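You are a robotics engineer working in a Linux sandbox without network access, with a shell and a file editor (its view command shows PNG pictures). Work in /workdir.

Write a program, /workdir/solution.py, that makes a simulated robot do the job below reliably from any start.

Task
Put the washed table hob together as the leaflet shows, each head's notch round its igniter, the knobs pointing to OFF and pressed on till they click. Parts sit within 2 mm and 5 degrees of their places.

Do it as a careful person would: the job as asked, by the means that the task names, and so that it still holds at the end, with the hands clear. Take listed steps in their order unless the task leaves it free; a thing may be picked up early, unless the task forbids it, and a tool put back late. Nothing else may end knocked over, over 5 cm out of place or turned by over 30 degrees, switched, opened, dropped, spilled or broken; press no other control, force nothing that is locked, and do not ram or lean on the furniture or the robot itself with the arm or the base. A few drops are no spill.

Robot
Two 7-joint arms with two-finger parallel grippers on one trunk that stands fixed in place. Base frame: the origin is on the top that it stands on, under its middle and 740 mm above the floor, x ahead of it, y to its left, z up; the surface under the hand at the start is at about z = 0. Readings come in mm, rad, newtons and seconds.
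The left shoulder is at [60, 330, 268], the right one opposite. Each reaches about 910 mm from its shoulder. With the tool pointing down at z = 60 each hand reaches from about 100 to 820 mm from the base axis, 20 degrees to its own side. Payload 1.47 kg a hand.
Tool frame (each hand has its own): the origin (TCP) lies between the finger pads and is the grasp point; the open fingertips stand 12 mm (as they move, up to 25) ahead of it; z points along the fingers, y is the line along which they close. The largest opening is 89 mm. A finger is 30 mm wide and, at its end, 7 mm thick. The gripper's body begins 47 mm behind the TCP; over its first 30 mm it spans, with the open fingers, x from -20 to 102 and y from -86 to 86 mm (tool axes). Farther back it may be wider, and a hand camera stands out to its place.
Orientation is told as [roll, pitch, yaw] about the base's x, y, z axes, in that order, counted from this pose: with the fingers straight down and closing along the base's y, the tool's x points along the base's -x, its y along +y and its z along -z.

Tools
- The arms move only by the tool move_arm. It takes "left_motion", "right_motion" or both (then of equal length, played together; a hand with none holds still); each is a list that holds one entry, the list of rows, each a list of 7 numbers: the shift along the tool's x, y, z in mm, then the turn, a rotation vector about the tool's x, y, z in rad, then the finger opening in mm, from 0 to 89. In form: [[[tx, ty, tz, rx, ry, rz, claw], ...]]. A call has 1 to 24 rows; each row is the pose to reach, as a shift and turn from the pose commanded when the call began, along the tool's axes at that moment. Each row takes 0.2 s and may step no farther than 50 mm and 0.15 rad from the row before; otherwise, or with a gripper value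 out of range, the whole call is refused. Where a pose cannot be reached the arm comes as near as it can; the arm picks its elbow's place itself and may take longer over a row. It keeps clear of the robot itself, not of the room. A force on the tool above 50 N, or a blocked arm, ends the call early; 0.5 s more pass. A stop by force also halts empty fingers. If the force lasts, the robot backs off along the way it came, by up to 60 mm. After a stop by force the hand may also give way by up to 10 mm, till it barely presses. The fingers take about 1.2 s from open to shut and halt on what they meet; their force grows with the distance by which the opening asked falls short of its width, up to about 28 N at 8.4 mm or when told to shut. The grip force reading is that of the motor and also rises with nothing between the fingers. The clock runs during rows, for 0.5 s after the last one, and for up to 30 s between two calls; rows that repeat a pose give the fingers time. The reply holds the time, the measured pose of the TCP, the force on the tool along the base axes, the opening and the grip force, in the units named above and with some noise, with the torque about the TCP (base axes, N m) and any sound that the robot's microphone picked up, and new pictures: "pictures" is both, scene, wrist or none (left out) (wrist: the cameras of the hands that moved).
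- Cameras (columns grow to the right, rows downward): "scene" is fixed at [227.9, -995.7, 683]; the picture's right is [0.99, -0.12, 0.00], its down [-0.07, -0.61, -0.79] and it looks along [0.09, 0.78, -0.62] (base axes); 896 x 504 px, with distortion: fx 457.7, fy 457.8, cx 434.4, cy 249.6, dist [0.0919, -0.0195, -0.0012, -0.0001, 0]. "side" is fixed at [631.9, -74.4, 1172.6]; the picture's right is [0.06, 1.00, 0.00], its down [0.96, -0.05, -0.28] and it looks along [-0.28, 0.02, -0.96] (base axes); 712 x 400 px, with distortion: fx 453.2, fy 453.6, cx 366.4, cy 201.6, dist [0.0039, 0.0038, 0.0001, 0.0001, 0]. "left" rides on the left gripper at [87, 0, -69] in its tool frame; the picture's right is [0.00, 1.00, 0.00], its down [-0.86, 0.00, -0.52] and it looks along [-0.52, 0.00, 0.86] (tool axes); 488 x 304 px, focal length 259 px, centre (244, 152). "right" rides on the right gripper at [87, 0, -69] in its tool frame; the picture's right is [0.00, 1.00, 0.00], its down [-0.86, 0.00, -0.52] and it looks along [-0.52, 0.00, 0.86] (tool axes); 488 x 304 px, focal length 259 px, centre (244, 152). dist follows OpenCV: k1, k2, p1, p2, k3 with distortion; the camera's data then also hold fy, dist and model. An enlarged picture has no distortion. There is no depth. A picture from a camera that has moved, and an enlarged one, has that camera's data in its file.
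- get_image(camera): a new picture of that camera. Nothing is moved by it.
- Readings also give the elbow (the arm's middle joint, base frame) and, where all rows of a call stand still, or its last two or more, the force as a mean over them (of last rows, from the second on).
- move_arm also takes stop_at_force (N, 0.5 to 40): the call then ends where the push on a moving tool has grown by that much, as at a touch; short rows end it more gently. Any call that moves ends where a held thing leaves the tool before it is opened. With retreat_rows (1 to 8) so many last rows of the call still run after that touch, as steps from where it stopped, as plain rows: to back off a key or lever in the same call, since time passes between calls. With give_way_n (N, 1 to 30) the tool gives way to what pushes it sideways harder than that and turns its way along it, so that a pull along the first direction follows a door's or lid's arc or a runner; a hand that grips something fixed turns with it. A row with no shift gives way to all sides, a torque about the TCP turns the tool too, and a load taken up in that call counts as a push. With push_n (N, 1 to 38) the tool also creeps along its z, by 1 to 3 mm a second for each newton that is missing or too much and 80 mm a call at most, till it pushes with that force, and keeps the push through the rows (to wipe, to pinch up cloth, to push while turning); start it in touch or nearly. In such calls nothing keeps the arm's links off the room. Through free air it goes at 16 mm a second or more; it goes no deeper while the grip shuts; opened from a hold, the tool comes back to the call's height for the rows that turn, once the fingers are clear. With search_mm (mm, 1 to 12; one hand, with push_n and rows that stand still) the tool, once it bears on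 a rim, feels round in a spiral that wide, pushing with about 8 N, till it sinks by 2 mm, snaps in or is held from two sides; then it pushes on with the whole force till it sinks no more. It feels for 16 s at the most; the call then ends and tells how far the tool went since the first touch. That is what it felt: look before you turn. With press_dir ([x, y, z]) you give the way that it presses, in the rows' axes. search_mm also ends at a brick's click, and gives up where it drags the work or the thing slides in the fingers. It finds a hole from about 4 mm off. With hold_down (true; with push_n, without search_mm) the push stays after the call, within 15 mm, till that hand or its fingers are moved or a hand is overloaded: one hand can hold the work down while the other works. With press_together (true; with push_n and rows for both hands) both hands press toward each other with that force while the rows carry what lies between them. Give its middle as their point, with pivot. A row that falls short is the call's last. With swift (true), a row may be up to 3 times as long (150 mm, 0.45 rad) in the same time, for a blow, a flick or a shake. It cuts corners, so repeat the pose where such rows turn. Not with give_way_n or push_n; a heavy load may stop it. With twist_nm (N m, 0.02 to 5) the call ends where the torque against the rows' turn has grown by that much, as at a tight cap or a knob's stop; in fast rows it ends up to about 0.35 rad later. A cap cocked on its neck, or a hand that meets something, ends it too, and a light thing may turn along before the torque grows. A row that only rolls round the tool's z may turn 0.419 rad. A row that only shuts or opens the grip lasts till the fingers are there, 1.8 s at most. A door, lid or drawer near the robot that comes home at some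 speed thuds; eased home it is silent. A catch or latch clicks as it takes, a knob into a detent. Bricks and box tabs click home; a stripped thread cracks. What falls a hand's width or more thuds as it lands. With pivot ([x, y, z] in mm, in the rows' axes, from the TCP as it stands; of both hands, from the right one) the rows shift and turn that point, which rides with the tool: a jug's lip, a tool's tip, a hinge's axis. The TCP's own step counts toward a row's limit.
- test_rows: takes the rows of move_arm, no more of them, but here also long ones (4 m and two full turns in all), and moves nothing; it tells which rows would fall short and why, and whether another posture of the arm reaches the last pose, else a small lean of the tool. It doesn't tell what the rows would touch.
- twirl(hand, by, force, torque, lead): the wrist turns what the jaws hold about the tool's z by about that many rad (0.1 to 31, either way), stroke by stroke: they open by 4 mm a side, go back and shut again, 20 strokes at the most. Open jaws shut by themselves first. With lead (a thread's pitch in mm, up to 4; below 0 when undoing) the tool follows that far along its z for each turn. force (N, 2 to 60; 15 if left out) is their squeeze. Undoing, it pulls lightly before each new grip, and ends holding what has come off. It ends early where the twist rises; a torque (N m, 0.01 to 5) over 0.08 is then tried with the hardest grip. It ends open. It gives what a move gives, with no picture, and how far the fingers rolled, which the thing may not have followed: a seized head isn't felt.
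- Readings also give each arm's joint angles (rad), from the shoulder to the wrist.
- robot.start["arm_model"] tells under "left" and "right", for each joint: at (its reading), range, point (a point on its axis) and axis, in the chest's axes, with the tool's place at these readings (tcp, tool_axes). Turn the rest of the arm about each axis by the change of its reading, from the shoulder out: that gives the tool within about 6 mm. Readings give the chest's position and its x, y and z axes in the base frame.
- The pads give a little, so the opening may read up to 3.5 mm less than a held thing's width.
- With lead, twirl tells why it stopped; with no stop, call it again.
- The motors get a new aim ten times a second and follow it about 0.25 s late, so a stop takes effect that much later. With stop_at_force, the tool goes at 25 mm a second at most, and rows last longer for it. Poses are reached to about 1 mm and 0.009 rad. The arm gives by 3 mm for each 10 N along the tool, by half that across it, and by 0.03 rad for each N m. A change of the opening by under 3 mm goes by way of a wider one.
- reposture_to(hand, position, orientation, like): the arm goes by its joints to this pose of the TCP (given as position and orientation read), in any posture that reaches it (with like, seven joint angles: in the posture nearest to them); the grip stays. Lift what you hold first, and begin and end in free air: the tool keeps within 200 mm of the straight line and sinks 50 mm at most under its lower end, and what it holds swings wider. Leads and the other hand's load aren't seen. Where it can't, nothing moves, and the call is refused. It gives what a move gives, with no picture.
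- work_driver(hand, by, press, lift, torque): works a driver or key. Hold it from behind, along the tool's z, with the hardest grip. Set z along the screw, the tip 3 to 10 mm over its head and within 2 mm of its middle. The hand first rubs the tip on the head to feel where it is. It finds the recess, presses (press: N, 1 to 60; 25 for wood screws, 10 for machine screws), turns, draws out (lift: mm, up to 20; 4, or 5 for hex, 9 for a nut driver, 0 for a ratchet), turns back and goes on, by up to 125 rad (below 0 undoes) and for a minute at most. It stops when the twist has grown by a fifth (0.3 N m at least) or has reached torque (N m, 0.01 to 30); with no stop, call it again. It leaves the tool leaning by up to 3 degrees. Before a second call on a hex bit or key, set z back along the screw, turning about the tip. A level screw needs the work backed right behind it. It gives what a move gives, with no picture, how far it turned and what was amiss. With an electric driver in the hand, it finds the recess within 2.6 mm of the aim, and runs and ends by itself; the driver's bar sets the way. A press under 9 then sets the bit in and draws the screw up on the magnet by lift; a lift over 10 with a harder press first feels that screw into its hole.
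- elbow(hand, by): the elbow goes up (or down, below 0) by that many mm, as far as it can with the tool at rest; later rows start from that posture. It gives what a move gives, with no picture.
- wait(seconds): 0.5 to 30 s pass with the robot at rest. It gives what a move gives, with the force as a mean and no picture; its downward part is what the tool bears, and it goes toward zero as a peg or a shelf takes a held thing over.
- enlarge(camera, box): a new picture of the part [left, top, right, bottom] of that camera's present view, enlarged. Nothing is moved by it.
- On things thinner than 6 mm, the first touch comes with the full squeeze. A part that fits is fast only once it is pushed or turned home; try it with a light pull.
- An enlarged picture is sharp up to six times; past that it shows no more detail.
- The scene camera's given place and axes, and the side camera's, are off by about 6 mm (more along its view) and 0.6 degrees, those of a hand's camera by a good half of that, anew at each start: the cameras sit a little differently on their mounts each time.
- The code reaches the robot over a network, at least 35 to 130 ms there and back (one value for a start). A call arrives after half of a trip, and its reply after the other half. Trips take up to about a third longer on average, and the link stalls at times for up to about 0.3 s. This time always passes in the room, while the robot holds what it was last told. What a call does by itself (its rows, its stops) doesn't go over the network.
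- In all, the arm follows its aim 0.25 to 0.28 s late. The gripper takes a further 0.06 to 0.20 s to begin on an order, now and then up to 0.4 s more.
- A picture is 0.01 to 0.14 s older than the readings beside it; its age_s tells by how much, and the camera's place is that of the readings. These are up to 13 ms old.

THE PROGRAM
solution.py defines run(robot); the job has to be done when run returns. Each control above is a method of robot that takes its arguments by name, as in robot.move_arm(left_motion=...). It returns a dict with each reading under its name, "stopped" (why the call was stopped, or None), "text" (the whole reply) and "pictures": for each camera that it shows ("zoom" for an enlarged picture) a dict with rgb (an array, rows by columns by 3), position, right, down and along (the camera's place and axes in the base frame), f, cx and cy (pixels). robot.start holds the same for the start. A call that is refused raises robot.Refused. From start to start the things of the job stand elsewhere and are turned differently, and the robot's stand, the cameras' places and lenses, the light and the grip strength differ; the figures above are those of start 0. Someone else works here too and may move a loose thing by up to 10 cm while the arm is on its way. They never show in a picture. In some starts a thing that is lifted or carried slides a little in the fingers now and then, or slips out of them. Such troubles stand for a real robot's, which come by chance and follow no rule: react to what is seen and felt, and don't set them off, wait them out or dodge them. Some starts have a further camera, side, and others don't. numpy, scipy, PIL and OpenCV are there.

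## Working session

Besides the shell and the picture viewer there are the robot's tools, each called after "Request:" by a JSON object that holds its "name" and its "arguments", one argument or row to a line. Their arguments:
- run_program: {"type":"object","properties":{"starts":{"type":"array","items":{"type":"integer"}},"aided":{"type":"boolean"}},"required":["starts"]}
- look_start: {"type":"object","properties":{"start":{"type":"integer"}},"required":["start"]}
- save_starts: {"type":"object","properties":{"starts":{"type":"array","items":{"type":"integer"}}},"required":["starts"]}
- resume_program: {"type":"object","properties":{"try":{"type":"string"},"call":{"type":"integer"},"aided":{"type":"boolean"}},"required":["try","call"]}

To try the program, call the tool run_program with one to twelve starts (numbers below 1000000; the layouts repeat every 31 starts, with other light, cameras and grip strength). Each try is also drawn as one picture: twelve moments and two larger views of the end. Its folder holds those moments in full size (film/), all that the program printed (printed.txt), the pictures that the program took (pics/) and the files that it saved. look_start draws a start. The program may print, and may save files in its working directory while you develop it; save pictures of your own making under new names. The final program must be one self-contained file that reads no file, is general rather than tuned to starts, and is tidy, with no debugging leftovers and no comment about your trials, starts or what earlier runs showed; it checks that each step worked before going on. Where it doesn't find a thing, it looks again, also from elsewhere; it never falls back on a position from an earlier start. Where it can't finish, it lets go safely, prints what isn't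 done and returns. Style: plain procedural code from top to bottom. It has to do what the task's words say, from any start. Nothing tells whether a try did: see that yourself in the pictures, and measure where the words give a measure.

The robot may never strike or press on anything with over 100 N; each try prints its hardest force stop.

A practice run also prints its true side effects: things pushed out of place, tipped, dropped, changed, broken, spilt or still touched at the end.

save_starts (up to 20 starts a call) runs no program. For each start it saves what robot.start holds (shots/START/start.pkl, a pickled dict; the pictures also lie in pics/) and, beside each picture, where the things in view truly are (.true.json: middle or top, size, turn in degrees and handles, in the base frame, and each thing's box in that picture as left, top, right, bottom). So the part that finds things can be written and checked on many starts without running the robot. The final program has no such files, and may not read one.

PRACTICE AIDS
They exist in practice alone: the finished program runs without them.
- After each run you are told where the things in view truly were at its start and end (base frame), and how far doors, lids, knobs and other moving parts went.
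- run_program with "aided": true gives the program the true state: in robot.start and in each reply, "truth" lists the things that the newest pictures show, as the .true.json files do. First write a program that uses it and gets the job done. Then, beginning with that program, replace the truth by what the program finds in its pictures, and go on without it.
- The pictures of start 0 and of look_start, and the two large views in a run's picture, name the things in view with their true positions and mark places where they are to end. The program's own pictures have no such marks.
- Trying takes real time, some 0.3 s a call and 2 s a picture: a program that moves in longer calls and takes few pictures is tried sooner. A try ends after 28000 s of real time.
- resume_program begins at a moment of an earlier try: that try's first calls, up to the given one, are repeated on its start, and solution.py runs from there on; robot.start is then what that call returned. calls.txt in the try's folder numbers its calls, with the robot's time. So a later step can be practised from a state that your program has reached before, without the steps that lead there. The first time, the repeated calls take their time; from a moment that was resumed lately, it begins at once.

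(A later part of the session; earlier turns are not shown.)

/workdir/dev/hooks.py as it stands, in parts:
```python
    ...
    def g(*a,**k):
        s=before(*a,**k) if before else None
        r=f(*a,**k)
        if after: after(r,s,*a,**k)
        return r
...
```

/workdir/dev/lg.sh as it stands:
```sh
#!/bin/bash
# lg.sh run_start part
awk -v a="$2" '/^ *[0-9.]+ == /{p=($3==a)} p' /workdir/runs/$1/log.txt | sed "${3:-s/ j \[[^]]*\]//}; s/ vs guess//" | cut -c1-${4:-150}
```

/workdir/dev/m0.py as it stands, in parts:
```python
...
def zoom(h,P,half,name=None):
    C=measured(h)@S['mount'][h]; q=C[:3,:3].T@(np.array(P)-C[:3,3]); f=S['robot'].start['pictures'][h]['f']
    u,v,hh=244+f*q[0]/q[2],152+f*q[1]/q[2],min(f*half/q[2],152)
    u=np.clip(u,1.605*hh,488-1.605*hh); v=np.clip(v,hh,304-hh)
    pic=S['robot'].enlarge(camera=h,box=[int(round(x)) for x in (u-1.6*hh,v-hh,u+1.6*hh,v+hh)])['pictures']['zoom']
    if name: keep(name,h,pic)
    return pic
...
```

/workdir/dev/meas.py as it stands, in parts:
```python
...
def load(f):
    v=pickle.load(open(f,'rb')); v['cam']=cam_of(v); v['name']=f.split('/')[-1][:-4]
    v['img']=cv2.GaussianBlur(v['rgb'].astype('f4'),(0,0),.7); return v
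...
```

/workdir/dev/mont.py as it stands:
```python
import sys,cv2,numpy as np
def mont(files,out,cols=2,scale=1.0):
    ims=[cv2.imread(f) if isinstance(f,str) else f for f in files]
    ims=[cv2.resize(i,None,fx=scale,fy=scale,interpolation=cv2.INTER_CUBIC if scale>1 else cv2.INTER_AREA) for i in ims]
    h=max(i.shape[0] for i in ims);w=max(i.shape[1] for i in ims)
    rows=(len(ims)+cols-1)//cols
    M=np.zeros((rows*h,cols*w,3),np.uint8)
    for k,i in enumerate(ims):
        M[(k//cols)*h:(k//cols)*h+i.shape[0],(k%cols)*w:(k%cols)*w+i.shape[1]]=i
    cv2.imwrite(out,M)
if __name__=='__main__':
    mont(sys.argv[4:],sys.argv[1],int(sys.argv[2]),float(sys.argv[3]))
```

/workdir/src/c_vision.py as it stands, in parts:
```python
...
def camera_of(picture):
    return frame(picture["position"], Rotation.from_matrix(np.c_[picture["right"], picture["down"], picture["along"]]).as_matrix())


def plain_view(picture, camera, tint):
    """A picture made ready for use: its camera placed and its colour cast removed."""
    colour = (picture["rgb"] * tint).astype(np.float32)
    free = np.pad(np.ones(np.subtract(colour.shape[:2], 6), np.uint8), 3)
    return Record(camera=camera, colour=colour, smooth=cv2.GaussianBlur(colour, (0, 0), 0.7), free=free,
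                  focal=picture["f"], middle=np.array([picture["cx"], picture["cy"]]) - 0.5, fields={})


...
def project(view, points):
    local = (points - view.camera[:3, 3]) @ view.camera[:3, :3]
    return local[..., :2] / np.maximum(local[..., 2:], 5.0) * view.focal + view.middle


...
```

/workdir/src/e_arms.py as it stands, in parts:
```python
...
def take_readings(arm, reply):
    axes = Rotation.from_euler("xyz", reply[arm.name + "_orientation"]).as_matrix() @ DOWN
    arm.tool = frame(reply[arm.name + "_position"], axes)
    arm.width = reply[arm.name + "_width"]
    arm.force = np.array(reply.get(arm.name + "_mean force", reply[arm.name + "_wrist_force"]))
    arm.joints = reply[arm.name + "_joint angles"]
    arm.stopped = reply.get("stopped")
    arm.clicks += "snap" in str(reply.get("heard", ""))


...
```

Request:
{"name": "run_program", "arguments": {
  "starts": [96,114,122,111]
}}

```text
start 96: the program ran to its end; ended at 708 s after 489 calls; force stops 0; side effects: none; picture: runs/026_start96/film.png
truly, at the start (base frame, mm): table hob body middle [256.0, 119.0, 40.0], turned 1.0 degrees; large spill dish middle [205.0, 446.0, 8.0], turned -36.0 degrees; large burner head middle [140.0, -87.0, 12.0], turned 56.0 degrees; large flame ring middle [379.0, 495.0, 6.0], turned -143.0 degrees; large burner cap middle [316.0, -387.0, 8.0], turned 17.0 degrees; large pan support middle [487.0, -232.0, 28.0], turned -110.0 degrees; small spill dish middle [245.0, -226.0, 8.0], turned 68.0 degrees; small burner head middle [192.0, 572.0, 12.0], turned 0.0 degrees; small flame ring middle [78.0, -243.0, 6.0], turned 110.0 degrees; small burner cap middle [470.0, 334.0, 8.0], turned 17.0 degrees; small pan support middle [564.0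, 583.0, 28.0], turned -65.0 degrees; hob knob middle [513.0, 422.0, 14.0], turned -12.0 degrees; hob knob middle [540.0, -378.0, 14.0], turned -113.0 degrees; table hob leaflet middle [633.0, 109.0, 133.0], turned -88.0 degrees
truly, at the end (base frame, mm): table hob body middle [256.0, 119.0, 40.0], turned 1.0 degrees; large spill dish middle [171.0, 136.0, 70.0], turned 177.0 degrees; large burner head middle [171.0, 136.0, 75.0], turned 2.0 degrees; large flame ring middle [171.0, 135.0, 88.0], turned 128.0 degrees; large burner cap middle [171.0, 134.0, 96.0], turned 108.0 degrees; large pan support middle [171.0, 137.0, 90.0], turned 1.0 degrees; small spill dish middle [347.0, 140.0, 70.0], turned 86.0 degrees; small burner head middle [347.0, 140.0, 75.0], turned 2.0 degrees; small flame ring middle [347.0, 140.0, 88.0], turned 66.0 degrees; small burner cap middle [347.0, 140.0, 96.0], turned -27.0 degrees; small pan support middle [347.0, 140.0, 90.0], turned -89.0 degrees; hob knob middle [351.0, 23.0, 79.0], turned 1.0 degrees; hob knob middle [174.0, 19.0, 79.0], turned 1.0 degrees
The hob is put together.
gone:Lsupport search:Lring gone:Lsupport search:Lring gone:knob search:Lring gone:knob search:Lring press:knob refusals 3

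start 114: the program ran to its end; ended at 618 s after 463 calls; force stops 0; side effects: none; picture: runs/026_start114/film.png
truly, at the start (base frame, mm): table hob body middle [344.0, 250.0, 40.0], turned -90.0 degrees; large spill dish middle [278.0, 558.0, 8.0], turned -91.0 degrees; large burner head middle [348.0, -265.0, 12.0], turned 74.0 degrees; large flame ring middle [594.0, 549.0, 6.0], turned -10.0 degrees; large burner cap middle [499.0, -168.0, 8.0], turned -89.0 degrees; large pan support middle [421.0, -24.0, 28.0], turned -72.0 degrees; small spill dish middle [136.0, 88.0, 8.0], turned -16.0 degrees; small burner head middle [476.0, 675.0, 12.0], turned 77.0 degrees; small flame ring middle [170.0, -136.0, 6.0], turned 97.0 degrees; small burner cap middle [94.0, 491.0, 8.0], turned 18.0 degrees; small pan support middle [440.0, 524.0, 28.0], turned -116.0 degrees; hob knob middle [511.0, 315.0, 14.0], turned -45.0 degrees; hob knob middle [691.0, -103.0, 14.0], turned -147.0 degrees; table hob leaflet middle [667.0, 261.0, 133.0], turned -87.0 degrees
truly, at the end (base frame, mm): table hob body middle [344.0, 250.0, 40.0], turned -90.0 degrees; large spill dish middle [362.0, 334.0, 70.0], turned -144.0 degrees; large burner head middle [363.0, 335.0, 75.0], turned -90.0 degrees; large flame ring middle [363.0, 335.0, 88.0], turned -55.0 degrees; large burner cap middle [363.0, 335.0, 96.0], turned -47.0 degrees; large pan support middle [363.0, 336.0, 90.0], turned 0.0 degrees; small spill dish middle [363.0, 158.0, 70.0], turned 13.0 degrees; small burner head middle [364.0, 158.0, 75.0], turned -90.0 degrees; small flame ring middle [363.0, 158.0, 88.0], turned 64.0 degrees; small burner cap middle [363.0, 158.0, 96.0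], turned -87.0 degrees; small pan support middle [364.0, 158.0, 90.0], turned -180.0 degrees; hob knob middle [246.0, 158.0, 79.0], turned -90.0 degrees; hob knob middle [246.0, 335.0, 79.0], turned -90.0 degrees; paprika tin middle [208.0, -825.0, 10.0], turned -78.0 degrees
The hob is put together.
repost repost search:Sring Sring:2picks repost relay:knob relay:knob press:knob knob:2picks refusals 0

start 122: the program ran to its end; ended at 679 s after 506 calls; force stops 0; side effects: none; picture: runs/026_start122/film.png
truly, at the start (base frame, mm): table hob body middle [344.0, -100.0, 40.0], turned -90.0 degrees; large spill dish middle [285.0, 172.0, 8.0], turned -64.0 degrees; large burner head middle [500.0, -381.0, 12.0], turned -12.0 degrees; large flame ring middle [304.0, 326.0, 6.0], turned 0.0 degrees; large burner cap middle [359.0, -489.0, 8.0], turned -64.0 degrees; large pan support middle [534.0, -559.0, 28.0], turned 23.0 degrees; small spill dish middle [187.0, -368.0, 8.0], turned -102.0 degrees; small burner head middle [605.0, 270.0, 12.0], turned -18.0 degrees; small flame ring middle [79.0, -457.0, 6.0], turned 68.0 degrees; small burner cap middle [197.0, 301.0, 8.0], turned -90.0 degrees; small pan support middle [443.0, 172.0, 28.0], turned -119.0 degrees; hob knob middle [582.0, 185.0, 14.0], turned -164.0 degrees; hob knob middle [169.0, -579.0, 14.0], turned 51.0 degrees; table hob leaflet middle [668.0, -79.0, 133.0], turned -92.0 degrees
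truly, at the end (base frame, mm): table hob body middle [344.0, -100.0, 40.0], turned -90.0 degrees; large spill dish middle [362.0, -15.0, 70.0], turned -137.0 degrees; large burner head middle [364.0, -15.0, 75.0], turned -90.0 degrees; large flame ring middle [364.0, -15.0, 88.0], turned -45.0 degrees; large burner cap middle [364.0, -14.0, 96.0], turned 11.0 degrees; large pan support middle [363.0, -14.0, 90.0], turned 90.0 degrees; small spill dish middle [364.0, -192.0, 70.0], turned -87.0 degrees; small burner head middle [364.0, -192.0, 75.0], turned -89.0 degrees; small flame ring middle [364.0, -192.0, 88.0], turned 173.0 degrees; small burner cap middle [365.0, -192.0, 96.0], turned -104.0 degrees; small pan support middle [364.0, -192.0, 90.0], turned -180.0 degrees; hob knob middle [246.0, -15.0, 79.0], turned -91.0 degrees; hob knob middle [246.0, -192.0, 79.0], turned -90.0 degrees
The hob is put together.
noroute:Shead noroute:Shead relay:Shead Shead:4picks repost press:knob refusals 13

start 111: the program ran to its end; ended at 604 s after 432 calls; force stops 0; side effects: none; picture: runs/026_start111/film.png
truly, at the start (base frame, mm): table hob body middle [344.0, 0.0, 40.0], turned -90.0 degrees; large spill dish middle [288.0, 270.0, 8.0], turned -65.0 degrees; large burner head middle [215.0, -376.0, 12.0], turned -54.0 degrees; large flame ring middle [478.0, 417.0, 6.0], turned 168.0 degrees; large burner cap middle [416.0, -478.0, 8.0], turned 173.0 degrees; large pan support middle [626.0, -378.0, 28.0], turned -141.0 degrees; small spill dish middle [141.0, -210.0, 8.0], turned 101.0 degrees; small burner head middle [116.0, 143.0, 12.0], turned 30.0 degrees; small flame ring middle [363.0, -293.0, 6.0], turned 104.0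 degrees; small burner cap middle [336.0, 490.0, 8.0], turned 101.0 degrees; small pan support middle [451.0, 279.0, 28.0], turned -101.0 degrees; hob knob middle [526.0, 168.0, 14.0], turned -173.0 degrees; hob knob middle [372.0, -373.0, 14.0], turned 79.0 degrees; table hob leaflet middle [662.0, 10.0, 133.0], turned -89.0 degrees
truly, at the end (base frame, mm): table hob body middle [344.0, 0.0, 40.0], turned -90.0 degrees; large spill dish middle [363.0, 85.0, 70.0], turned -95.0 degrees; large burner head middle [364.0, 85.0, 75.0], turned -90.0 degrees; large flame ring middle [363.0, 85.0, 88.0], turned 109.0 degrees; large burner cap middle [363.0, 85.0, 96.0], turned -111.0 degrees; large pan support middle [363.0, 85.0, 90.0], turned -90.0 degrees; small spill dish middle [363.0, -92.0, 70.0], turned -4.0 degrees; small burner head middle [364.0, -92.0, 75.0], turned -90.0 degrees; small flame ring middle [363.0, -92.0, 88.0], turned 163.0 degrees; small burner cap middle [363.0, -92.0, 96.0], turned 11.0 degrees; small pan support middle [363.0, -91.0, 90.0], turned -180.0 degrees; hob knob middle [246.0, 85.0, 79.0], turned -90.0 degrees; hob knob middle [246.0, -92.0, 79.0], turned -89.0 degrees
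The hob is put together.
relay:Lhead Lhead:2picks refusals 1
```

```bash
cd /workdir; cat > dev/errs.py <<'E'
import re,glob,sys,numpy as np
R={}
for f in sum((glob.glob(f'/workdir/runs/{g}*/log.txt') for g in sys.argv[1:]),[]):
    cur=None; last={}; n=0
    for l in open(f):
        m=re.match(r' *[\d.]+ == (\w+)',l)
        if m: n+=1; cur=(m[1],n)
        m=re.search(r'seated \S+ q([\d.]+) \(.*vs guess \[([-\d.]+) ([-\d.]+) ([-\d.]+) \|([-\d.]+) ([-\d.]+) ([-\d.]+)\]',l)
        if m and cur not in last: last[cur]=[float(x) for x in m.groups()]
    for (k,n),v in last.items(): R.setdefault(k.lstrip('LS'),[]).append((np.hypot(v[1],v[2]),abs(v[6]),f.split('/')[3],k))
for k,v in R.items():
    d=np.array([x[0] for x in v]); print(k,len(v),'median %.2f p90 %.2f'%(np.median(d),np.percentile(d,90)),[(round(float(x[0]),1),x[2],x[3]) for x in sorted(v)[::-1][:5]], 'yaw p95 %.1f'%np.percentile([x[1] for x in v],95))
E
python3 dev/errs.py 019 023 026; dev/lg.sh 026_start96 Lcap; dev/lg.sh 026_start96 Lring; dev/lg.sh 026_start122 Scap;  dev/lg.sh 026_start122 Shead 's/ j \[[^]]*\]//' 210; grep -h bare runs/026*/log.txt
```

```text
dish 47 median 0.72 p90 1.13 [(1.4, '026_start122', 'Sdish'), (1.3, '023_start88', 'Ldish'), (1.3, '023_start83', 'Ldish'), (1.1, '023_start83', 'Sdish'), (1.1, '023_start91', 'Sdish')] yaw p95 4.8
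head 46 median 0.51 p90 0.88 [(1.1, '023_start65', 'Shead'), (1.0, '023_start68', 'Shead'), (1.0, '019_start46', 'Shead'), (0.9, '023_start83', 'Shead'), (0.9, '023_start67', 'Shead')] yaw p95 1.2
ring 44 median 0.72 p90 1.29 [(9.8, '023_start67', 'Sring'), (1.6, '023_start80', 'Lring'), (1.5, '019_start34', 'Lring'), (1.5, '023_start74', 'Sring'), (1.3, '019_start44', 'Lring')] yaw p95 2.3
cap 40 median 0.70 p90 1.27 [(1.7, '019_start41', 'Scap'), (1.6, '026_start122', 'Lcap'), (1.5, '019_start36', 'Scap'), (1.3, '019_start36', 'Lcap'), (1.3, '026_start122', 'Scap')] yaw p95 1.6
support 40 median 0.79 p90 1.40 [(1.7, '019_start36', 'Ssupport'), (1.7, '019_start46', 'Lsupport'), (1.6, '023_start83', 'Lsupport'), (1.4, '026_start96', 'Lsupport'), (1.4, '019_start36', 'Lsupport')] yaw p95 0.6
knob 40 median 0.41 p90 0.57 [(1.1, '019_start37', 'knob'), (0.7, '019_start52', 'knob'), (0.7, '026_start122', 'knob'), (0.6, '023_start80', 'knob'), (0.6, '019_start46', 'knob')] yaw p95 1.9
 444.8 == Lcap (317.1,-388.0,0.0 y-0.0 t0.0)
 444.8  plan right seat cost1.4 w56 (315.5,-388.4,30.2 y-165.0 t10.0) roll213-> (171.2,134.1,118.2 y-73.6 t10.0) roll213
 453.8   standing s071.pkl q0.92 (316.2,-387.3,0.0 y0.0 t0.0) [-0.9 0.6 0.0 |-0.0 0.0 0.0]
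 462.9   pick True w 56.1
 469.9   held s073.pkl q0.96 w 56.1 slide(tool) [0.4 -0.6 0.1 |-0.1 -0.5 -0.0]
 475.5   lowered short 0.4 xy err [ 0.5 -0.3] F [0.7 0.2 0. ] w 56.1
 479.4   seated s074.pkl q0.91 (171.0,134.9,88.0 y91.4 t0.0) [-0.8 -0.3 0.0 |-0.0 0.0 -0.0]
 268.2 == Lring (378.5,495.4,-0.0 y-0.0 t0.0)
 268.2    bare bare010Lsupport.png scene 0.29 (486.8,-232.5,-0.0 y-19.5 t0.0)
 268.2  plan left seat cost0.1 w54 (378.5,495.4,24.3 y-165.0 t0.0) roll168-> (170.7,135.7,106.3 y106.4 t0.0) roll167
 274.5   standing s051.pkl q0.88 (378.8,495.0,-0.0 y-1.4 t0.0) [0.3 -0.3 -0.0 |0.0 0.0 -1.4]
 274.5    bare bare011Lsupport.png scene 1.00 (486.8,-232.5,-0.0 y-19.5 t0.0)
 286.4   look_for True near [ 487. -232.   -0.] (486.4,-232.1,-0.0 tilt0 az127)
 296.2  plan left seat cost0.4 w54 (378.8,495.0,24.3 y-135.0 t0.0) roll198-> (170.7,135.7,106.3 y136.4 t0.0) roll197
 301.0   standing s054.pkl q0.90 (379.0,494.6,-0.0 y0.8 t0.0) [0.2 -0.4 -0.0 |0.0 -0.0 0.8]
 301.0    bare bare013Lsupport.png scene 0.88 (486.4,-232.1,-0.0 y-19.5 t0.0)
 312.9   look_for True near [ 486. -232.   -0.] (486.6,-232.0,-0.0 tilt0 az116)
 322.4  plan left seat cost0.4 w54 (379.0,494.6,24.3 y-135.0 t0.0) roll198-> (170.7,135.7,106.3 y136.4 t0.0) roll197
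 327.0   standing s057.pkl q0.85 (378.9,495.0,-0.0 y1.7 t0.0) [-0.0 0.4 -0.0 |0.0 -0.0 1.7]
 327.0    bare bare015knob.png scene 1.00 (539.4,-378.4,0.0 y-24.6 t0.0)
 339.1   look_for True near [ 539. -378.    0.] (540.0,-378.0,0.0 tilt0 az68)
 348.7  plan left seat cost0.4 w54 (378.9,495.0,24.3 y-135.0 t0.0) roll198-> (170.7,135.7,106.3 y136.4 t0.0) roll197
 353.3   standing s060.pkl q0.86 (378.5,494.7,-0.0 y0.0 t0.0) [-0.4 -0.3 -0.0 |-0.0 0.0 0.0]
 353.3    bare bare017knob.png scene 1.00 (540.0,-378.0,0.0 y-25.7 t0.0)
 366.3   look_for True near [ 540. -378.    0.] (540.4,-378.4,0.0 tilt0 az72)
 375.1  plan left seat cost0.4 w54 (378.5,494.7,24.3 y-135.0 t0.0) roll198-> (170.7,135.7,106.3 y136.4 t0.0) roll197
 379.7   standing s063.pkl q0.89 (378.8,494.8,-0.0 y0.9 t0.0) [0.2 0.1 -0.0 |0.0 0.0 0.9]
 388.8   pick True w 53.4
 393.8   held s065.pkl q0.91 w 53.4 slide(tool) [-0.2 0.0 0.0 |0.1 0.1 -0.0]
 399.1   lowered short 0.3 xy err [ 0.8 -0. ] F [0.1 0.5 1. ] w 53.4
 402.7   seated s066.pkl q0.86 (171.4,135.5,82.0 y-88.3 t0.0) [0.2 0.6 -0.0 |-0.0 0.0 0.3]
 475.6 == Scap (198.2,299.7,0.0 y-0.0 t0.0)
 486.2  plan left seat cost1.6 w45 (201.7,300.7,32.9 y-165.0 t19.0) roll197-> (366.7,-191.9,120.9 y-180.0 t19.0) roll233
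 492.1   standing s074.pkl q0.79 (197.8,301.0,0.0 y-0.0 t0.0) [-0.4 1.3 0.0 |-0.0 0.0 -0.0]
 500.6   pick True w 45.0
 508.1   held s076.pkl q0.88 w 45.0 slide(tool) [-0.4 1.0 0.1 |-0.1 0.7 0.0]
 513.0   lowered short -0.1 xy err [0.6 0.3] F [-0.3  0.6  0.2] w 45.0
 516.5   seated s077.pkl q0.89 (364.4,-191.8,88.0 y-17.4 t0.0) [1.2 0.4 -0.0 |0.0 -0.0 -2.4]
 200.0 == Shead (604.8,268.1,-0.0 y-108.2 t0.0)
 209.6  plan left seat cost2.1 w45 (604.8,268.1,32.9 y101.8 t0.0) roll108-> (363.1,-191.9,95.9 y30.0 t0.0) roll90
 218.1   standing s048.pkl q0.77 (604.6,270.0,0.0 y-108.2 t0.0) [-1.7 -0.8 0.0 |0.0 -0.0 -0.0]
 226.9   pick True w 44.3
 226.9    no route left (604.6,270.0,46.9 y101.8 t0.0) (363.1,-191.9,122.9 y30.0 t0.0) left hand would fall short: row 11, 12, 13 (row 11: joint 1 at its end (1 is at the shoulder); short by 56.0 mm and 0.122 r
 233.1   lowered short 0.2 xy err [ 0.2 -0.7] F [-0.1  0.2  0.6] w 44.3
 236.5   standing s050.pkl q0.77 (604.8,270.0,0.0 y-108.0 t0.0) [-0.7 -0.2 0.0 |0.0 -0.0 0.3]
 236.5    unreachable left (605.4,271.9,34.8 y72.0 t10.0) left hand would fall short: row 14, 15, 16, 17 (row 14: joint 1 at its end (1 is at the shoulder); short by 76.0 mm and 0.122 rad; another posture of th
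 245.8  plan left seat cost4.7 w45 (605.4,271.9,34.8 y72.0 t10.0) roll74-> (365.0,-191.9,97.8 y0.0 t10.0) roll56
 254.1   standing s051.pkl q0.76 (604.5,270.2,-0.0 y-107.0 t0.0) [-0.1 -0.3 -0.0 |-0.0 -0.0 1.0]
 262.8   pick True w 44.9
 262.8    no route left (605.1,272.0,48.8 y73.0 t10.0) (365.0,-191.9,124.8 y0.0 t10.0) left hand would fall short: row 11, 12, 13, 14 (row 11: joint 1 at its end (1 is at the shoulder); short by 8.0 mm and 0.01
 269.0   lowered short 0.2 xy err [ 0.1 -0.3] F [0.3 0.  0.4] w 44.9
 272.6   standing s053.pkl q0.76 (604.2,269.8,0.0 y-106.8 t0.0) [0.2 -0.4 0.0 |-0.0 0.0 0.2]
 272.6  plan left relay cost3.2 w45 (604.2,269.8,32.9 y43.2 t0.0) roll50-> (480.0,315.0,32.9 y-150.0 t0.0) roll212
 299.7   standing s054.pkl q0.84 (604.2,269.8,0.0 y-106.3 t0.0) [-0.0 0.0 0.0 |0.0 0.0 0.4]
 308.2   pick True w 44.4
 314.0   held s056.pkl q0.89 w 44.4 slide(tool) [-0.9 0.5 -0.0 |0.0 -0.5 0.9]
 319.2   lowered short 0.0 xy err [ 0.3 -0.4] F [-0.8 -0.4  0. ] w 44.4
 322.6   standing s057.pkl q0.76 (480.5,314.5,-0.0 y60.2 t0.0) [-0.2 -0.7 -0.0 |-0.0 -0.0 0.2]
 330.0  plan right seat cost3.2 w45 (478.7,311.4,35.9 y-119.8 t19.0) roll184-> (366.7,-191.9,98.9 y0.0 t19.0) roll340
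 346.3   standing s058.pkl q0.77 (480.1,314.6,-0.0 y58.9 t0.0) [-0.1 0.4 -0.0 |-0.0 0.0 -1.3]
 354.9   pick True w 44.7
 360.9   held s060.pkl q0.76 w 44.7 slide(tool) [-0.9 -0.4 -0.3 |0.1 -1.3 0.5]
 365.8   lowered short 0.2 xy err [0.8 0.3] F [ 0.3 -0.7  0.1] w 44.7
 369.3   seated s061.pkl q0.80 (363.4,-191.4,63.0 y-179.4 t0.0) [-0.3 -0.5 0.0 |0.0 0.0 0.5]
 243.7    bare bare009Lsupport.png scene 0.31 (486.8,-232.5,-0.0 y-19.5 t0.0)
 268.2    bare bare010Lsupport.png scene 0.29 (486.8,-232.5,-0.0 y-19.5 t0.0)
 274.5    bare bare011Lsupport.png scene 1.00 (486.8,-232.5,-0.0 y-19.5 t0.0)
 301.0    bare bare013Lsupport.png scene 0.88 (486.4,-232.1,-0.0 y-19.5 t0.0)
 327.0    bare bare015knob.png scene 1.00 (539.4,-378.4,0.0 y-24.6 t0.0)
 353.3    bare bare017knob.png scene 1.00 (540.0,-378.0,0.0 y-25.7 t0.0)
 579.3    bare bare029knob.png scene 0.23 (512.4,421.9,0.0 y70.6 t0.0)
```

```bash
cd /workdir; cat > dev/errs2.py <<'E'
import re,glob,sys,numpy as np
R={}
for f in sum((glob.glob(f'/workdir/runs/{g}*/log.txt') for g in sys.argv[1:]),[]):
    low=None
    for l in open(f):
        m=re.match(r' *[\d.]+ == (\w+)',l)
        if m: cur=m[1].lstrip('LS'); low=None
        m=re.search(r'plan (\w+) j \[.*\] seat .*-> \(([-\d.]+),([-\d.]+),[-\d.]+ y([-\d.]+) t([\d.]+)',l)
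        if m: yaw=np.radians(float(m[4])); lean=float(m[5]); hand=m[1]
        m=re.search(r'lowered short ([-\d.]+) xy err \[ *([-\d.]+) +([-\d.]+) *\] F \[ *([-\d.]+) +([-\d.]+)',l)
        if m: low=[float(x) for x in m.groups()]
        if 'press' in l: low=None
        m=re.search(r'seated \S+ q([\d.]+) \(\S+ y([-\d.]+).*vs guess \[([-\d.]+) ([-\d.]+) ([-\d.]+) \|([-\d.]+) ([-\d.]+) ([-\d.]+)\]',l)
        if m and low:
            v=[float(x) for x in m.groups()]; gy=np.radians(v[1]-v[7]); e=(v[2]+1j*v[3])*np.exp(1j*gy); x=low[1]+1j*low[2]
            if abs(e)<3: R.setdefault(cur,[]).append((x*np.exp(-1j*yaw),e*np.exp(-1j*yaw),lean,x,hand=='left'))
            low=None
for k,v in R.items():
    x,e,lean,xb,h=(np.array(c) for c in zip(*v)); d=e-x
    f=lambda z:f'mean({z.real.mean():.2f},{z.imag.mean():.2f}) sd({z.real.std():.2f},{z.imag.std():.2f})'
    print(k,len(v),'| arm',f(x),'| seated',f(e),'| diff',f(d),'corr %.2f'%np.corrcoef(np.r_[x.real,x.imag],np.r_[e.real,e.imag])[0,1])
E
python3 dev/errs2.py 017 018 019 023 026
```

```text
dish 63 | arm mean(-0.29,0.18) sd(0.48,0.42) | seated mean(-0.00,0.10) sd(0.65,0.56) | diff mean(0.29,-0.08) sd(0.51,0.49) corr 0.55
head 55 | arm mean(0.01,0.10) sd(0.44,0.31) | seated mean(-0.04,0.16) sd(0.45,0.32) | diff mean(-0.06,0.06) sd(0.45,0.26) corr 0.55
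ring 56 | arm mean(-0.39,-0.04) sd(0.55,0.55) | seated mean(-0.28,-0.01) sd(0.58,0.52) | diff mean(0.11,0.03) sd(0.43,0.29) corr 0.79
cap 54 | arm mean(-0.37,0.20) sd(0.53,0.48) | seated mean(-0.04,0.11) sd(0.62,0.56) | diff mean(0.33,-0.10) sd(0.47,0.32) corr 0.70
support 53 | arm mean(-0.14,-0.05) sd(0.55,0.49) | seated mean(-0.24,-0.06) sd(0.71,0.53) | diff mean(-0.10,-0.01) sd(0.52,0.40) corr 0.69
knob 31 | arm mean(0.04,-0.03) sd(0.68,0.20) | seated mean(0.36,0.02) sd(0.15,0.15) | diff mean(0.33,0.05) sd(0.76,0.25) corr -0.16
```

```bash
cd /workdir; python3 - <<'E'
import cv2,glob,numpy as np
fs=[f'/workdir/runs/026_start96/{n}.png' for n in('bare010Lsupport','bare011Lsupport','bare015knob','bare029knob')]
ims=[cv2.resize(cv2.imread(f),(672,380)) for f in fs]; cv2.imwrite('/workdir/dev/b.png',np.vstack([np.hstack(ims[:2]),np.hstack(ims[2:])]))
E
```

```text
(no output)
```

View /workdir/dev/b.png

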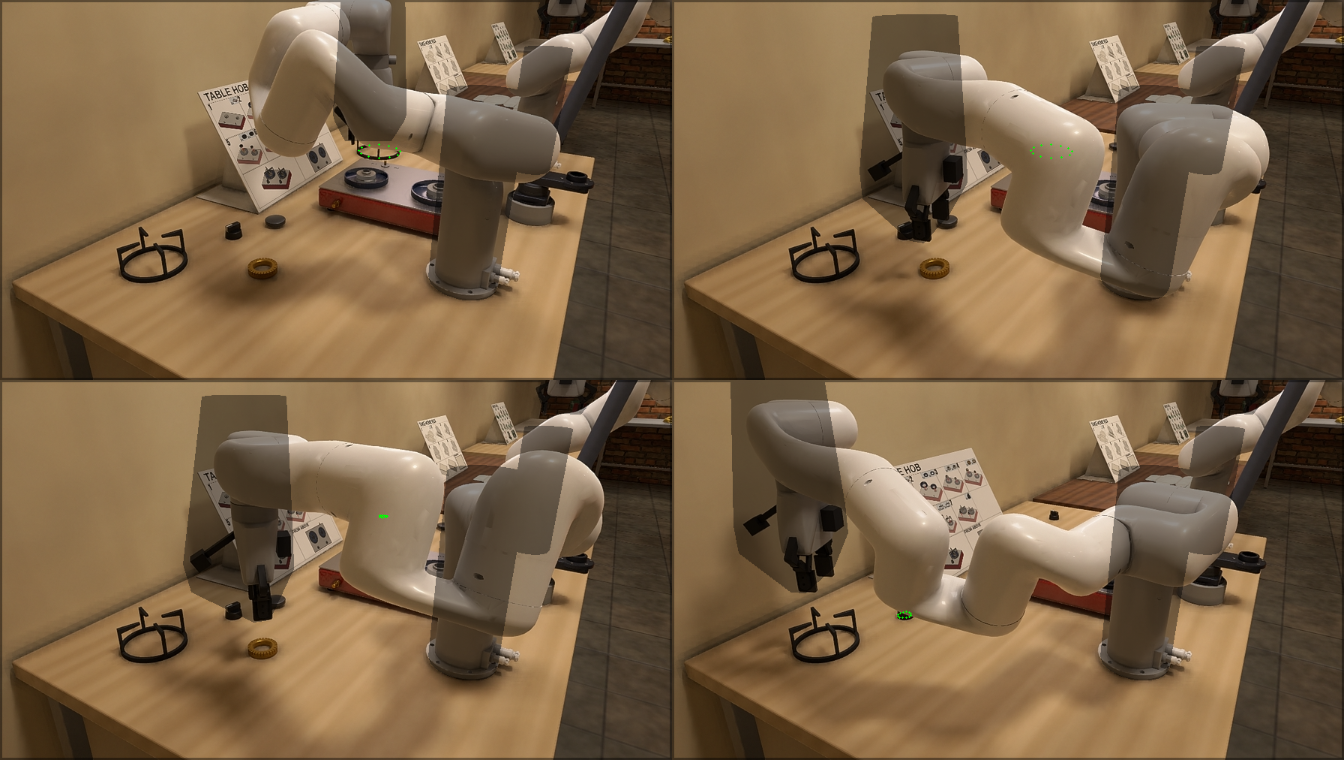

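```bash
cd /workdir; cat > dev/elb.py <<'E'
import re,glob,sys,pickle,numpy as np
from scipy.spatial.transform import Rotation as Rot
st=pickle.load(open('/workdir/shots/0/start.pkl','rb')); M=st['arm_model']
if len(sys.argv)<2: print(M['left']); sys.exit()
def fk(hand,q):
    J=M[hand]['joints'] if 'joints' in M[hand] else M[hand]
    R=np.eye(3); t=np.zeros(3); out=[]
    for j,a in zip(J,q):
        p=R@np.array(j['point'])+t; ax=R@np.array(j['axis']); out.append((p+(0,0,268),ax))
        r=Rot.from_rotvec(ax*(a-j['at'])).as_matrix(); R=r@R; t=r@(t-p)+p
    return out
rows=[]
for f in sum((glob.glob(f'/workdir/runs/{g}*/log.txt') for g in sys.argv[1:]),[]):
    for l in open(f):
        m=re.search(r'plan (\w+)',l)
        if m and m[1]!='None': hand=m[1]
        m=re.search(r'(pick|lowered).* j (\[[^]]*\])',l)
        if m:
            q=eval(m[2]); o=fk(hand,q); p,ax=o[3]
            rows.append((p[2]-140*abs(ax[2])-45*np.sqrt(1-ax[2]**2),p[2],f.split('/')[3],l.split()[0],hand,m[1],q,p.round()))
rows.sort(key=lambda r:r[0]); z=np.array([r[0] for r in rows]); print(len(z),np.percentile(z,[1,5,20,50]).round())
for r in rows[:14]: print(round(r[0]),*r[2:])
E
python3 dev/elb.py | cut -c1-700; python3 dev/elb.py 019 023 026
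```

```text
{'at': [1.06884, -0.42115, -0.40561, 2.16316, -0.16528, 1.37165, -2.41327], 'range': [[-3.05433, 3.05433], [-2.02458, 2.05949], [-3.05433, 3.05433], [-0.05236, 3.15905], [-3.05433, 3.05433], [-1.65806, 3.10669], [-3.05433, 3.05433]], 'point': [[60.0, 330.0, 0.0], [60.0, 330.0, 0.0], [2.4, 435.0, 267.4], [41.7, 406.4, 287.2], [312.0, 182.4, 294.3], [312.0, 182.4, 294.3], [368.7, 131.8, 197.3]], 'axis': [[0.0, 0.0, -1.0], [0.8766, 0.4812, 0.0], [0.1967, -0.3584, -0.9126], [0.6323, 0.7578, -0.1613], [-0.7315, 0.6525, 0.1979], [0.6656, 0.7463, 0.0], [0.0, 0.0, 1.0]], 'slides': [False, False, False, False, False, False, False], 'tcp': [368.7, 131.8, 47.5], 'tool_axes': [[-1.0, 0.0, 0.0001], [0.0,Traceback (most recent call last):
  File "/workdir/dev/elb.py", line 19, in <module>
    q=eval(m[2]); o=fk(hand,q); p,ax=o[3]
                    ~~^^^^^^^^
  File "/workdir/dev/elb.py", line 9, in fk
    p=R@np.array(j['point'])+t; ax=R@np.array(j['axis']); out.append((p+(0,0,268),ax))
                 ~^^^^^^^^^
TypeError: string indices must be integers, not 'str'
```

```bash
cd /workdir; sed -i "s/    J=M\[hand\].*/    m=M[hand]; J=[dict(at=a,point=p,axis=x) for a,p,x in zip(m['at'],m['point'],m['axis'])]/" dev/elb.py; python3 dev/elb.py 019 023 026
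```

```text
596 [ 89. 120. 236. 390.]
89 019_start36 342.8 left pick [1.2, -1.7, -1.5, 2.5, -1.6, 1.7, 1.1] [  3. 620. 234.]
89 026_start96 253.0 left pick [0.2, -1.7, -1.5, 2.8, -1.5, 1.7, -1.2] [-215.  439.  234.]
89 019_start41 219.5 left pick [1.5, -1.7, -1.5, 2.6, -1.4, 1.6, -0.9] [ 92. 624. 234.]
89 019_start51 528.2 left pick [1.3, -1.7, -1.5, 2.3, -1.6, 1.7, 1.2] [ 33. 625. 234.]
89 023_start88 409.9 left pick [1.3, -1.7, -1.5, 2.2, -1.6, 1.7, 1.1] [ 33. 625. 234.]
89 023_start74 434.4 left pick [1.0, -1.7, -1.5, 2.7, -1.7, 1.6, 1.1] [-53. 603. 234.]
89 019_start51 876.3 right lowered [2.2, -1.7, -1.5, 2.0, -1.8, 1.6, 1.1] [ 274. -535.  234.]
89 019_start36 201.2 right pick [1.2, -1.7, -1.5, 3.0, -1.5, 1.7, -0.5] [   3. -620.  234.]
89 019_start51 455.7 right pick [1.4, -1.7, -1.5, 2.4, -1.6, 1.7, 1.5] [  62. -626.  234.]
93 026_start111 543.0 left pick [2.3, -1.7, -1.4, 2.0, -1.6, 1.7, -0.3] [293. 513. 239.]
93 019_start51 728.6 left pick [1.6, -1.7, -1.4, 2.1, -1.6, 1.7, 1.2] [120. 620. 239.]
93 023_start88 495.6 left pick [1.6, -1.7, -1.4, 2.4, -1.5, 1.8, 2.0] [120. 620. 239.]
93 023_start88 524.0 left pick [2.2, -1.7, -1.4, 1.6, -1.5, 1.7, 1.8] [274. 535. 239.]
93 019_start51 668.1 left pick [1.8, -1.7, -1.4, 2.4, -1.5, 1.8, 0.5] [177. 602. 239.]
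```

```bash
cd /workdir; grep -E "plan|pick" runs/026_start96/log.txt | cut -c1-100 | sed -n 5,22p; cat > dev/t_elb.py <<'E'
from off import *
import os
sys.argv=['x','none']; 
src2=open('/workdir/dev/elb.py').read().split('rows=[]')[0]; ns={}; exec(src2,ns); fk=ns['fk']
d='runs/026_start96/'
pic=[json.load(open(f)) for f in sorted(glob.glob(d+'pics/*zoom.json'))]; pic=[p for p in pic if p['position'][1]>1000][0]
im=cv2.imread(d+'bare017knob.png'); pic['rgb']=im; v=plain_view(pic,camera_of(pic),1); v.middle+=(0,-5)
import re
q=eval(re.search(r'j (\[[^]]*\])',[l for l in open(d+'log.txt') if l.startswith(' 388.8') and 'pick' in l][0])[1]); print(q)
o=fk('left',q)
for k in (1,3,5):
    p,ax=o[k]; print(k,p.round(),ax.round(2))
    for t in range(-200,201,50):
        c=project(v,(p+t*ax)[None])[0].astype(int); cv2.circle(im,tuple(c),3,(0,0,255) if t else (0,255,0),-1); cv2.putText(im,str(t),tuple(c+(5,0)),0,0.4,(255,0,0))
cv2.imwrite('dev/b.png',im)
E
python3 dev/t_elb.py
```

```text
 199.3  plan right j [0.5, 0.5, 0.8, 1.7, -0.4, 1.1, 0.8] seat cost2.9 w56 (144.0,-90.3,34.8 y148.5 
 213.3   pick True w 56.0 j [0.3, -0.4, 0.7, 2.9, 1.1, 0.8, 0.7]
 238.3  plan left j [0.2, -1.4, -0.7, 2.1, -0.9, 2.2, 1.1] seat cost2.3 w45 (192.2,571.9,32.9 y119.7
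 253.0   pick True w 44.5 j [0.2, -1.7, -1.5, 2.8, -1.5, 1.7, -1.2]
 268.2  plan left j [2.1, -1.3, -1.1, 2.5, -1.1, 1.6, 0.4] seat cost0.1 w54 (378.5,495.4,24.3 y-165.
 296.2  plan left j [0.3, -1.4, -0.7, 2.0, -0.9, 2.2, 1.1] seat cost0.4 w54 (378.8,495.0,24.3 y-135.
 322.4  plan left j [0.3, -1.4, -0.7, 2.0, -0.9, 2.2, 1.1] seat cost0.4 w54 (379.0,494.6,24.3 y-135.
 348.7  plan left j [0.3, -1.4, -0.7, 2.1, -0.9, 2.2, 1.1] seat cost0.4 w54 (378.9,495.0,24.3 y-135.
 375.1  plan left j [0.3, -1.4, -0.7, 2.0, -0.9, 2.2, 1.1] seat cost0.4 w54 (378.5,494.7,24.3 y-135.
 388.8   pick True w 53.4 j [1.1, -1.4, -1.6, 2.5, -1.4, 1.4, 1.2]
 411.8  plan right j [-0.4, -0.9, -0.7, 2.1, -0.5, 1.7, 0.6] seat cost4.2 w43 (81.2,-238.6,29.2 y-10
 429.7   pick True w 42.0 j [1.1, -0.6, 0.4, 3.1, 0.2, 1.1, -0.2]
 444.8  plan right j [0.8, 0.7, 0.2, 1.1, 0.1, 1.7, 0.4] seat cost1.4 w56 (315.5,-388.4,30.2 y-165.0
 462.9   pick True w 56.1 j [0.1, -0.4, -0.5, 3.1, -0.3, 0.3, -0.4]
 493.3  plan left j [0.8, -1.7, -0.4, 2.0, -1.0, 2.6, 1.4] seat cost0.5 w45 (470.1,335.1,29.9 y-150.
 509.5   pick True w 45.1 j [1.7, -1.6, -1.5, 2.3, -1.6, 1.7, 1.4]
 529.3  plan right j [-0.3, -0.9, -0.7, 2.1, -0.6, 1.8, 0.6] seat cost2.2 w38 (486.6,-232.0,69.3 y16
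 545.8   pick True w 38.0 j [0.5, 0.1, -0.2, 2.4, 0.1, 0.7, 0.5]
[1.1, -1.4, -1.6, 2.5, -1.4, 1.4, 1.2]
1 [ 60. 330. 268.] [0.89 0.45 0.  ]
3 [-24. 611. 316.] [-0.1   0.14 -0.99]
5 [315. 533. 270.] [ 0.42  0.9  -0.09]
```

View /workdir/dev/b.png

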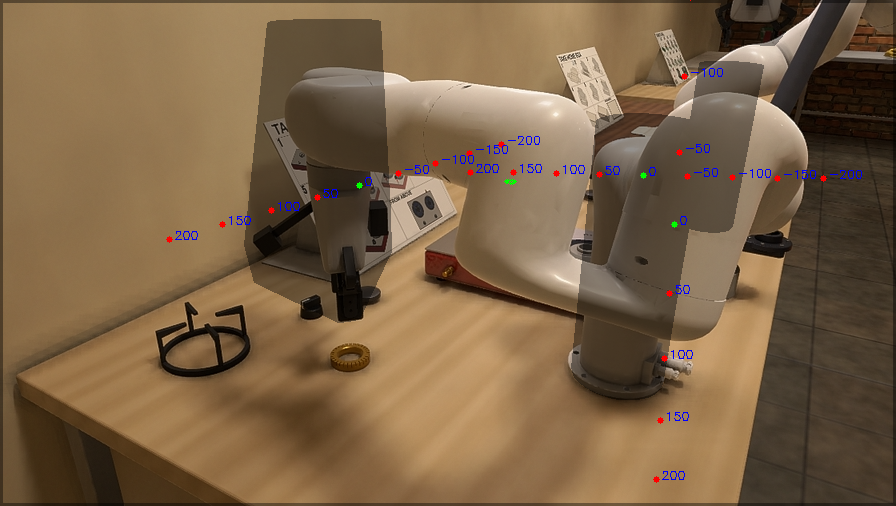

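```bash
cd /workdir; cat > dev/elb2.py <<'E'
import sys
gl=sys.argv[1:]; sys.argv=['x','none']
exec(open('/workdir/dev/elb.py').read().split('rows=[]')[0])
rows=[]
for f in sum((glob.glob(f'/workdir/runs/{g}*/log.txt') for g in gl),[]):
    hob=None
    for l in open(f):
        m=re.search(r'survey True hob \(([-\d.]+),([-\d.]+),\S+ y([-\d.]+)',l)
        if m: hob=float(m[1])+1j*float(m[2]); hy=np.radians(float(m[3]))
        m=re.search(r'plan (\w+)',l)
        if m and m[1]!='None': hand=m[1]
        m=re.search(r'(pick|lowered).* j (\[[^]]*\])',l)
        if m and hob:
            q=eval(m[2]); o=fk(hand,q); p,ax=o[3]; w=o[5][0]; ax=ax*-np.sign(ax[2])
            P=np.array([p+(w-p)*t+95*ax for t in (0,0.2,0.4)]); L=(P[:,0]+1j*P[:,1]-hob)*np.exp(-1j*hy)
            dx=np.hypot(np.maximum(abs(L.real)-160,0),np.maximum(abs(L.imag-30)-70,0)); g=np.hypot(dx,np.maximum(P[:,2]-117,0))-48
            rows.append((g.min(),f.split('/')[3],l.split()[0],hand,m[1],q,p.round()))
rows.sort(key=lambda r:r[0]); print(len(rows))
for r in rows[:10]: print(round(r[0]),*r[1:])
E
python3 dev/elb2.py 015 016 017 018 019 023 026; dev/lg.sh 026_start114 Sring 's/ vs guess//' 200;  dev/lg.sh 026_start114 knob 's/ j \[[^]]*\]//' 170 | tail -22
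```

```text
1013
56 023_start68 203.0 left pick [3.1, -1.4, -1.6, 1.7, -1.5, 1.4, 0.8] [351. 290. 316.]
58 023_start80 595.6 right lowered [3.0, -1.5, -1.4, 2.2, -1.4, 1.7, -1.1] [ 356. -320.  298.]
62 026_start111 524.6 left lowered [3.0, -1.5, -1.4, 1.9, -1.4, 1.7, 0.2] [356. 320. 298.]
73 015_start2 262.3 right pick [0.4, 1.2, 1.1, 1.4, -0.9, 1.1, -1.0] [ 301. -177.  352.]
76 017_start19 1359.9 left pick [2.6, -1.6, -1.4, 1.8, -1.5, 1.7, -0.0] [338. 437. 268.]
80 023_start88 421.5 left lowered [2.8, -1.5, -1.3, 2.1, -1.4, 1.7, 0.9] [351. 380. 303.]
82 023_start83 689.2 left pick [0.4, 1.2, 0.7, 1.0, -1.4, 1.1, -1.5] [312. 187. 337.]
82 017_start19 1368.1 left lowered [2.8, -1.5, -1.3, 2.0, -1.4, 1.8, 0.2] [351. 380. 303.]
82 023_start88 505.4 left lowered [2.8, -1.5, -1.3, 2.0, -1.4, 1.7, 1.7] [351. 380. 303.]
84 026_start96 691.6 left lowered [2.7, -1.5, -1.3, 2.2, -1.4, 1.8, 0.2] [345. 409. 303.]
 282.1 == Sring (170.3,-137.0,-0.0 y-0.0 t0.0)
 293.5   reposture left True [1.0, 0.6, -2.8, 2.2, 0.2, 1.6, -0.3] [-1.5, -0.6, -0.0, 2.2, -0.0, 1.5, 0.0]
 293.5  plan right j [-1.5, -0.6, -0.0, 2.2, -0.0, 1.5, 0.0] seat cost0.6 w43 (170.3,-137.0,25.8 y-135.0 t0.0) roll165-> (363.0,158.1,107.8 y-134.9 t0.0) roll167
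 301.8   standing s055.pkl q0.91 (170.3,-136.4,0.0 y0.0 t0.0) [0.0 0.6 0.0 |-0.0 -0.0 0.0]
 312.6   pick False w 60.3 j [0.7, -0.8, 0.5, 3.0, 0.4, 0.9, -0.0]
 312.6  plan right j [0.7, -0.8, 0.5, 3.0, 0.4, 0.9, -0.0] seat cost0.2 w43 (170.3,-136.4,25.8 y-105.0 t0.0) roll195-> (363.0,158.1,107.8 y-104.9 t0.0) roll197
 316.4   standing s057.pkl q0.00 None [-0.0 0.0 0.0 |0.0 0.0 0.0]
 318.8   look_for True near [ 170. -136.    0.] (182.3,-65.2,-0.0 tilt0 az13)
 318.8  plan right j [0.7, -1.1, 0.3, 2.8, 0.3, 1.2, -0.3] seat cost0.2 w43 (182.3,-65.2,25.8 y-75.0 t0.0) roll220-> (363.0,158.1,107.8 y-104.9 t0.0) roll197
 323.7   standing s059.pkl q0.90 (182.4,-64.7,0.0 y0.0 t0.0) [0.1 0.5 0.0 |-0.0 -0.0 0.0]
 332.6   pick True w 42.0 j [0.8, -0.2, 0.4, 2.9, 0.2, 0.4, -0.8]
 335.8   held s061.pkl q0.91 w 42.0 slide(tool) [-0.1 1.2 4.5 |-0.1 0.3 -0.0]
 341.5   lowered short 0.3 xy err [0.9 0.5] F [-0.2 -0.1  0.6] w 42.0 j [0.8, 0.5, 0.3, 1.8, -0.2, 0.9, -0.2]
 345.2   seated s062.pkl q0.86 (363.8,157.9,82.0 y-30.0 t0.0) [0.7 0.2 0.0 |-0.0 -0.0 -0.0]
 504.5    ! left (247.3,158.1,106.1 y179.8 t3.1) w 12.0 F [-4.6  0.4  1.3] None {'heard': 'snap'}
 504.5   lowered short -1.7 xy err [-1.1  0.2] F [-4.6  0.4  1.3] w 12.0
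 508.8   seated s083.pkl q0.69 (245.5,158.1,65.0 y-0.1 t0.0) [-0.5 0.1 -0.0 |-0.0 -0.0 -0.2]
 508.8 == knob (688.5,-100.7,0.0 y-48.4 t0.0)
 526.5   reposture left True [-2.8, 1.4, 2.5, 2.0, -0.9, 2.3, 1.2] [-1.5, -0.6, -0.0, 2.2, -0.0, 1.5, 0.0]
 526.5  plan right relay cost2.7 w12 (688.5,-100.7,40.1 y-48.4 t0.0) roll292-> (550.0,-35.0,40.1 y-0.0 t0.0) roll329
 538.2   standing s084.pkl q0.73 (691.2,-102.8,0.0 y-57.4 t0.0) [3.3 0.6 0.0 |-0.0 0.0 -9.0]
 538.2  plan right relay cost2.1 w12 (691.2,-102.8,40.1 y-57.4 t0.0) roll283-> (550.0,-35.0,40.1 y-0.0 t0.0) roll329
 544.8   standing s085.pkl q0.75 (691.2,-102.8,0.0 y-57.3 t0.0) [0.0 -0.0 0.0 |-0.0 0.0 0.2]
 552.7   pick True w 12.0
 555.4   held s087.pkl q0.78 w 12.0 slide(tool) [0.3 0.5 -0.0 |-0.1 2.9 -0.1]
 561.2   lowered short -0.3 xy err [0.4 0.8] F [-1.03 -1.18  4.87] w 12.0
 565.1   standing s088.pkl q0.74 (550.1,-34.3,0.0 y0.0 t0.0) [0.1 0.7 0.0 |0.0 0.0 0.0]
 577.0  plan left seat cost0.8 w12 (550.1,-34.3,40.1 y-180.0 t0.0) roll217-> (245.9,335.0,105.1 y-179.9 t0.0) roll179
 589.0   standing s089.pkl q0.70 (549.2,-34.2,-0.0 y-0.2 t0.0) [-0.9 0.0 -0.0 |-0.0 -0.0 -0.2]
 597.6   pick True w 12.2
 603.5   held s091.pkl q0.79 w 12.2 slide(tool) [-0.3 -0.5 2.6 |0.1 3.0 0.2]
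 607.4   lowered short 7.7 xy err [-0.7  0.6] F [-0.3  1.  -1. ] w 12.2
 609.5    ! left (246.8,335.4,105.4 y179.6 t1.6) w 12.2 F [-2.85 -1.33  4.23] stopped in row 8 (left hand): it sank and bears again, or is held from two sides; the comman
 609.5   press 9 {'search_mm': 3} moved [-1.3 -0.1 -9.3] F [-2.85 -1.33  4.23]
 613.0   seated s092.pkl q0.70 (245.7,335.3,65.0 y-0.3 t0.0) [-0.2 0.3 -0.0 |-0.0 -0.0 -0.3]
 618.2 END repost repost search:Sring Sring:2picks repost relay:knob relay:knob press:knob knob:2picks
```

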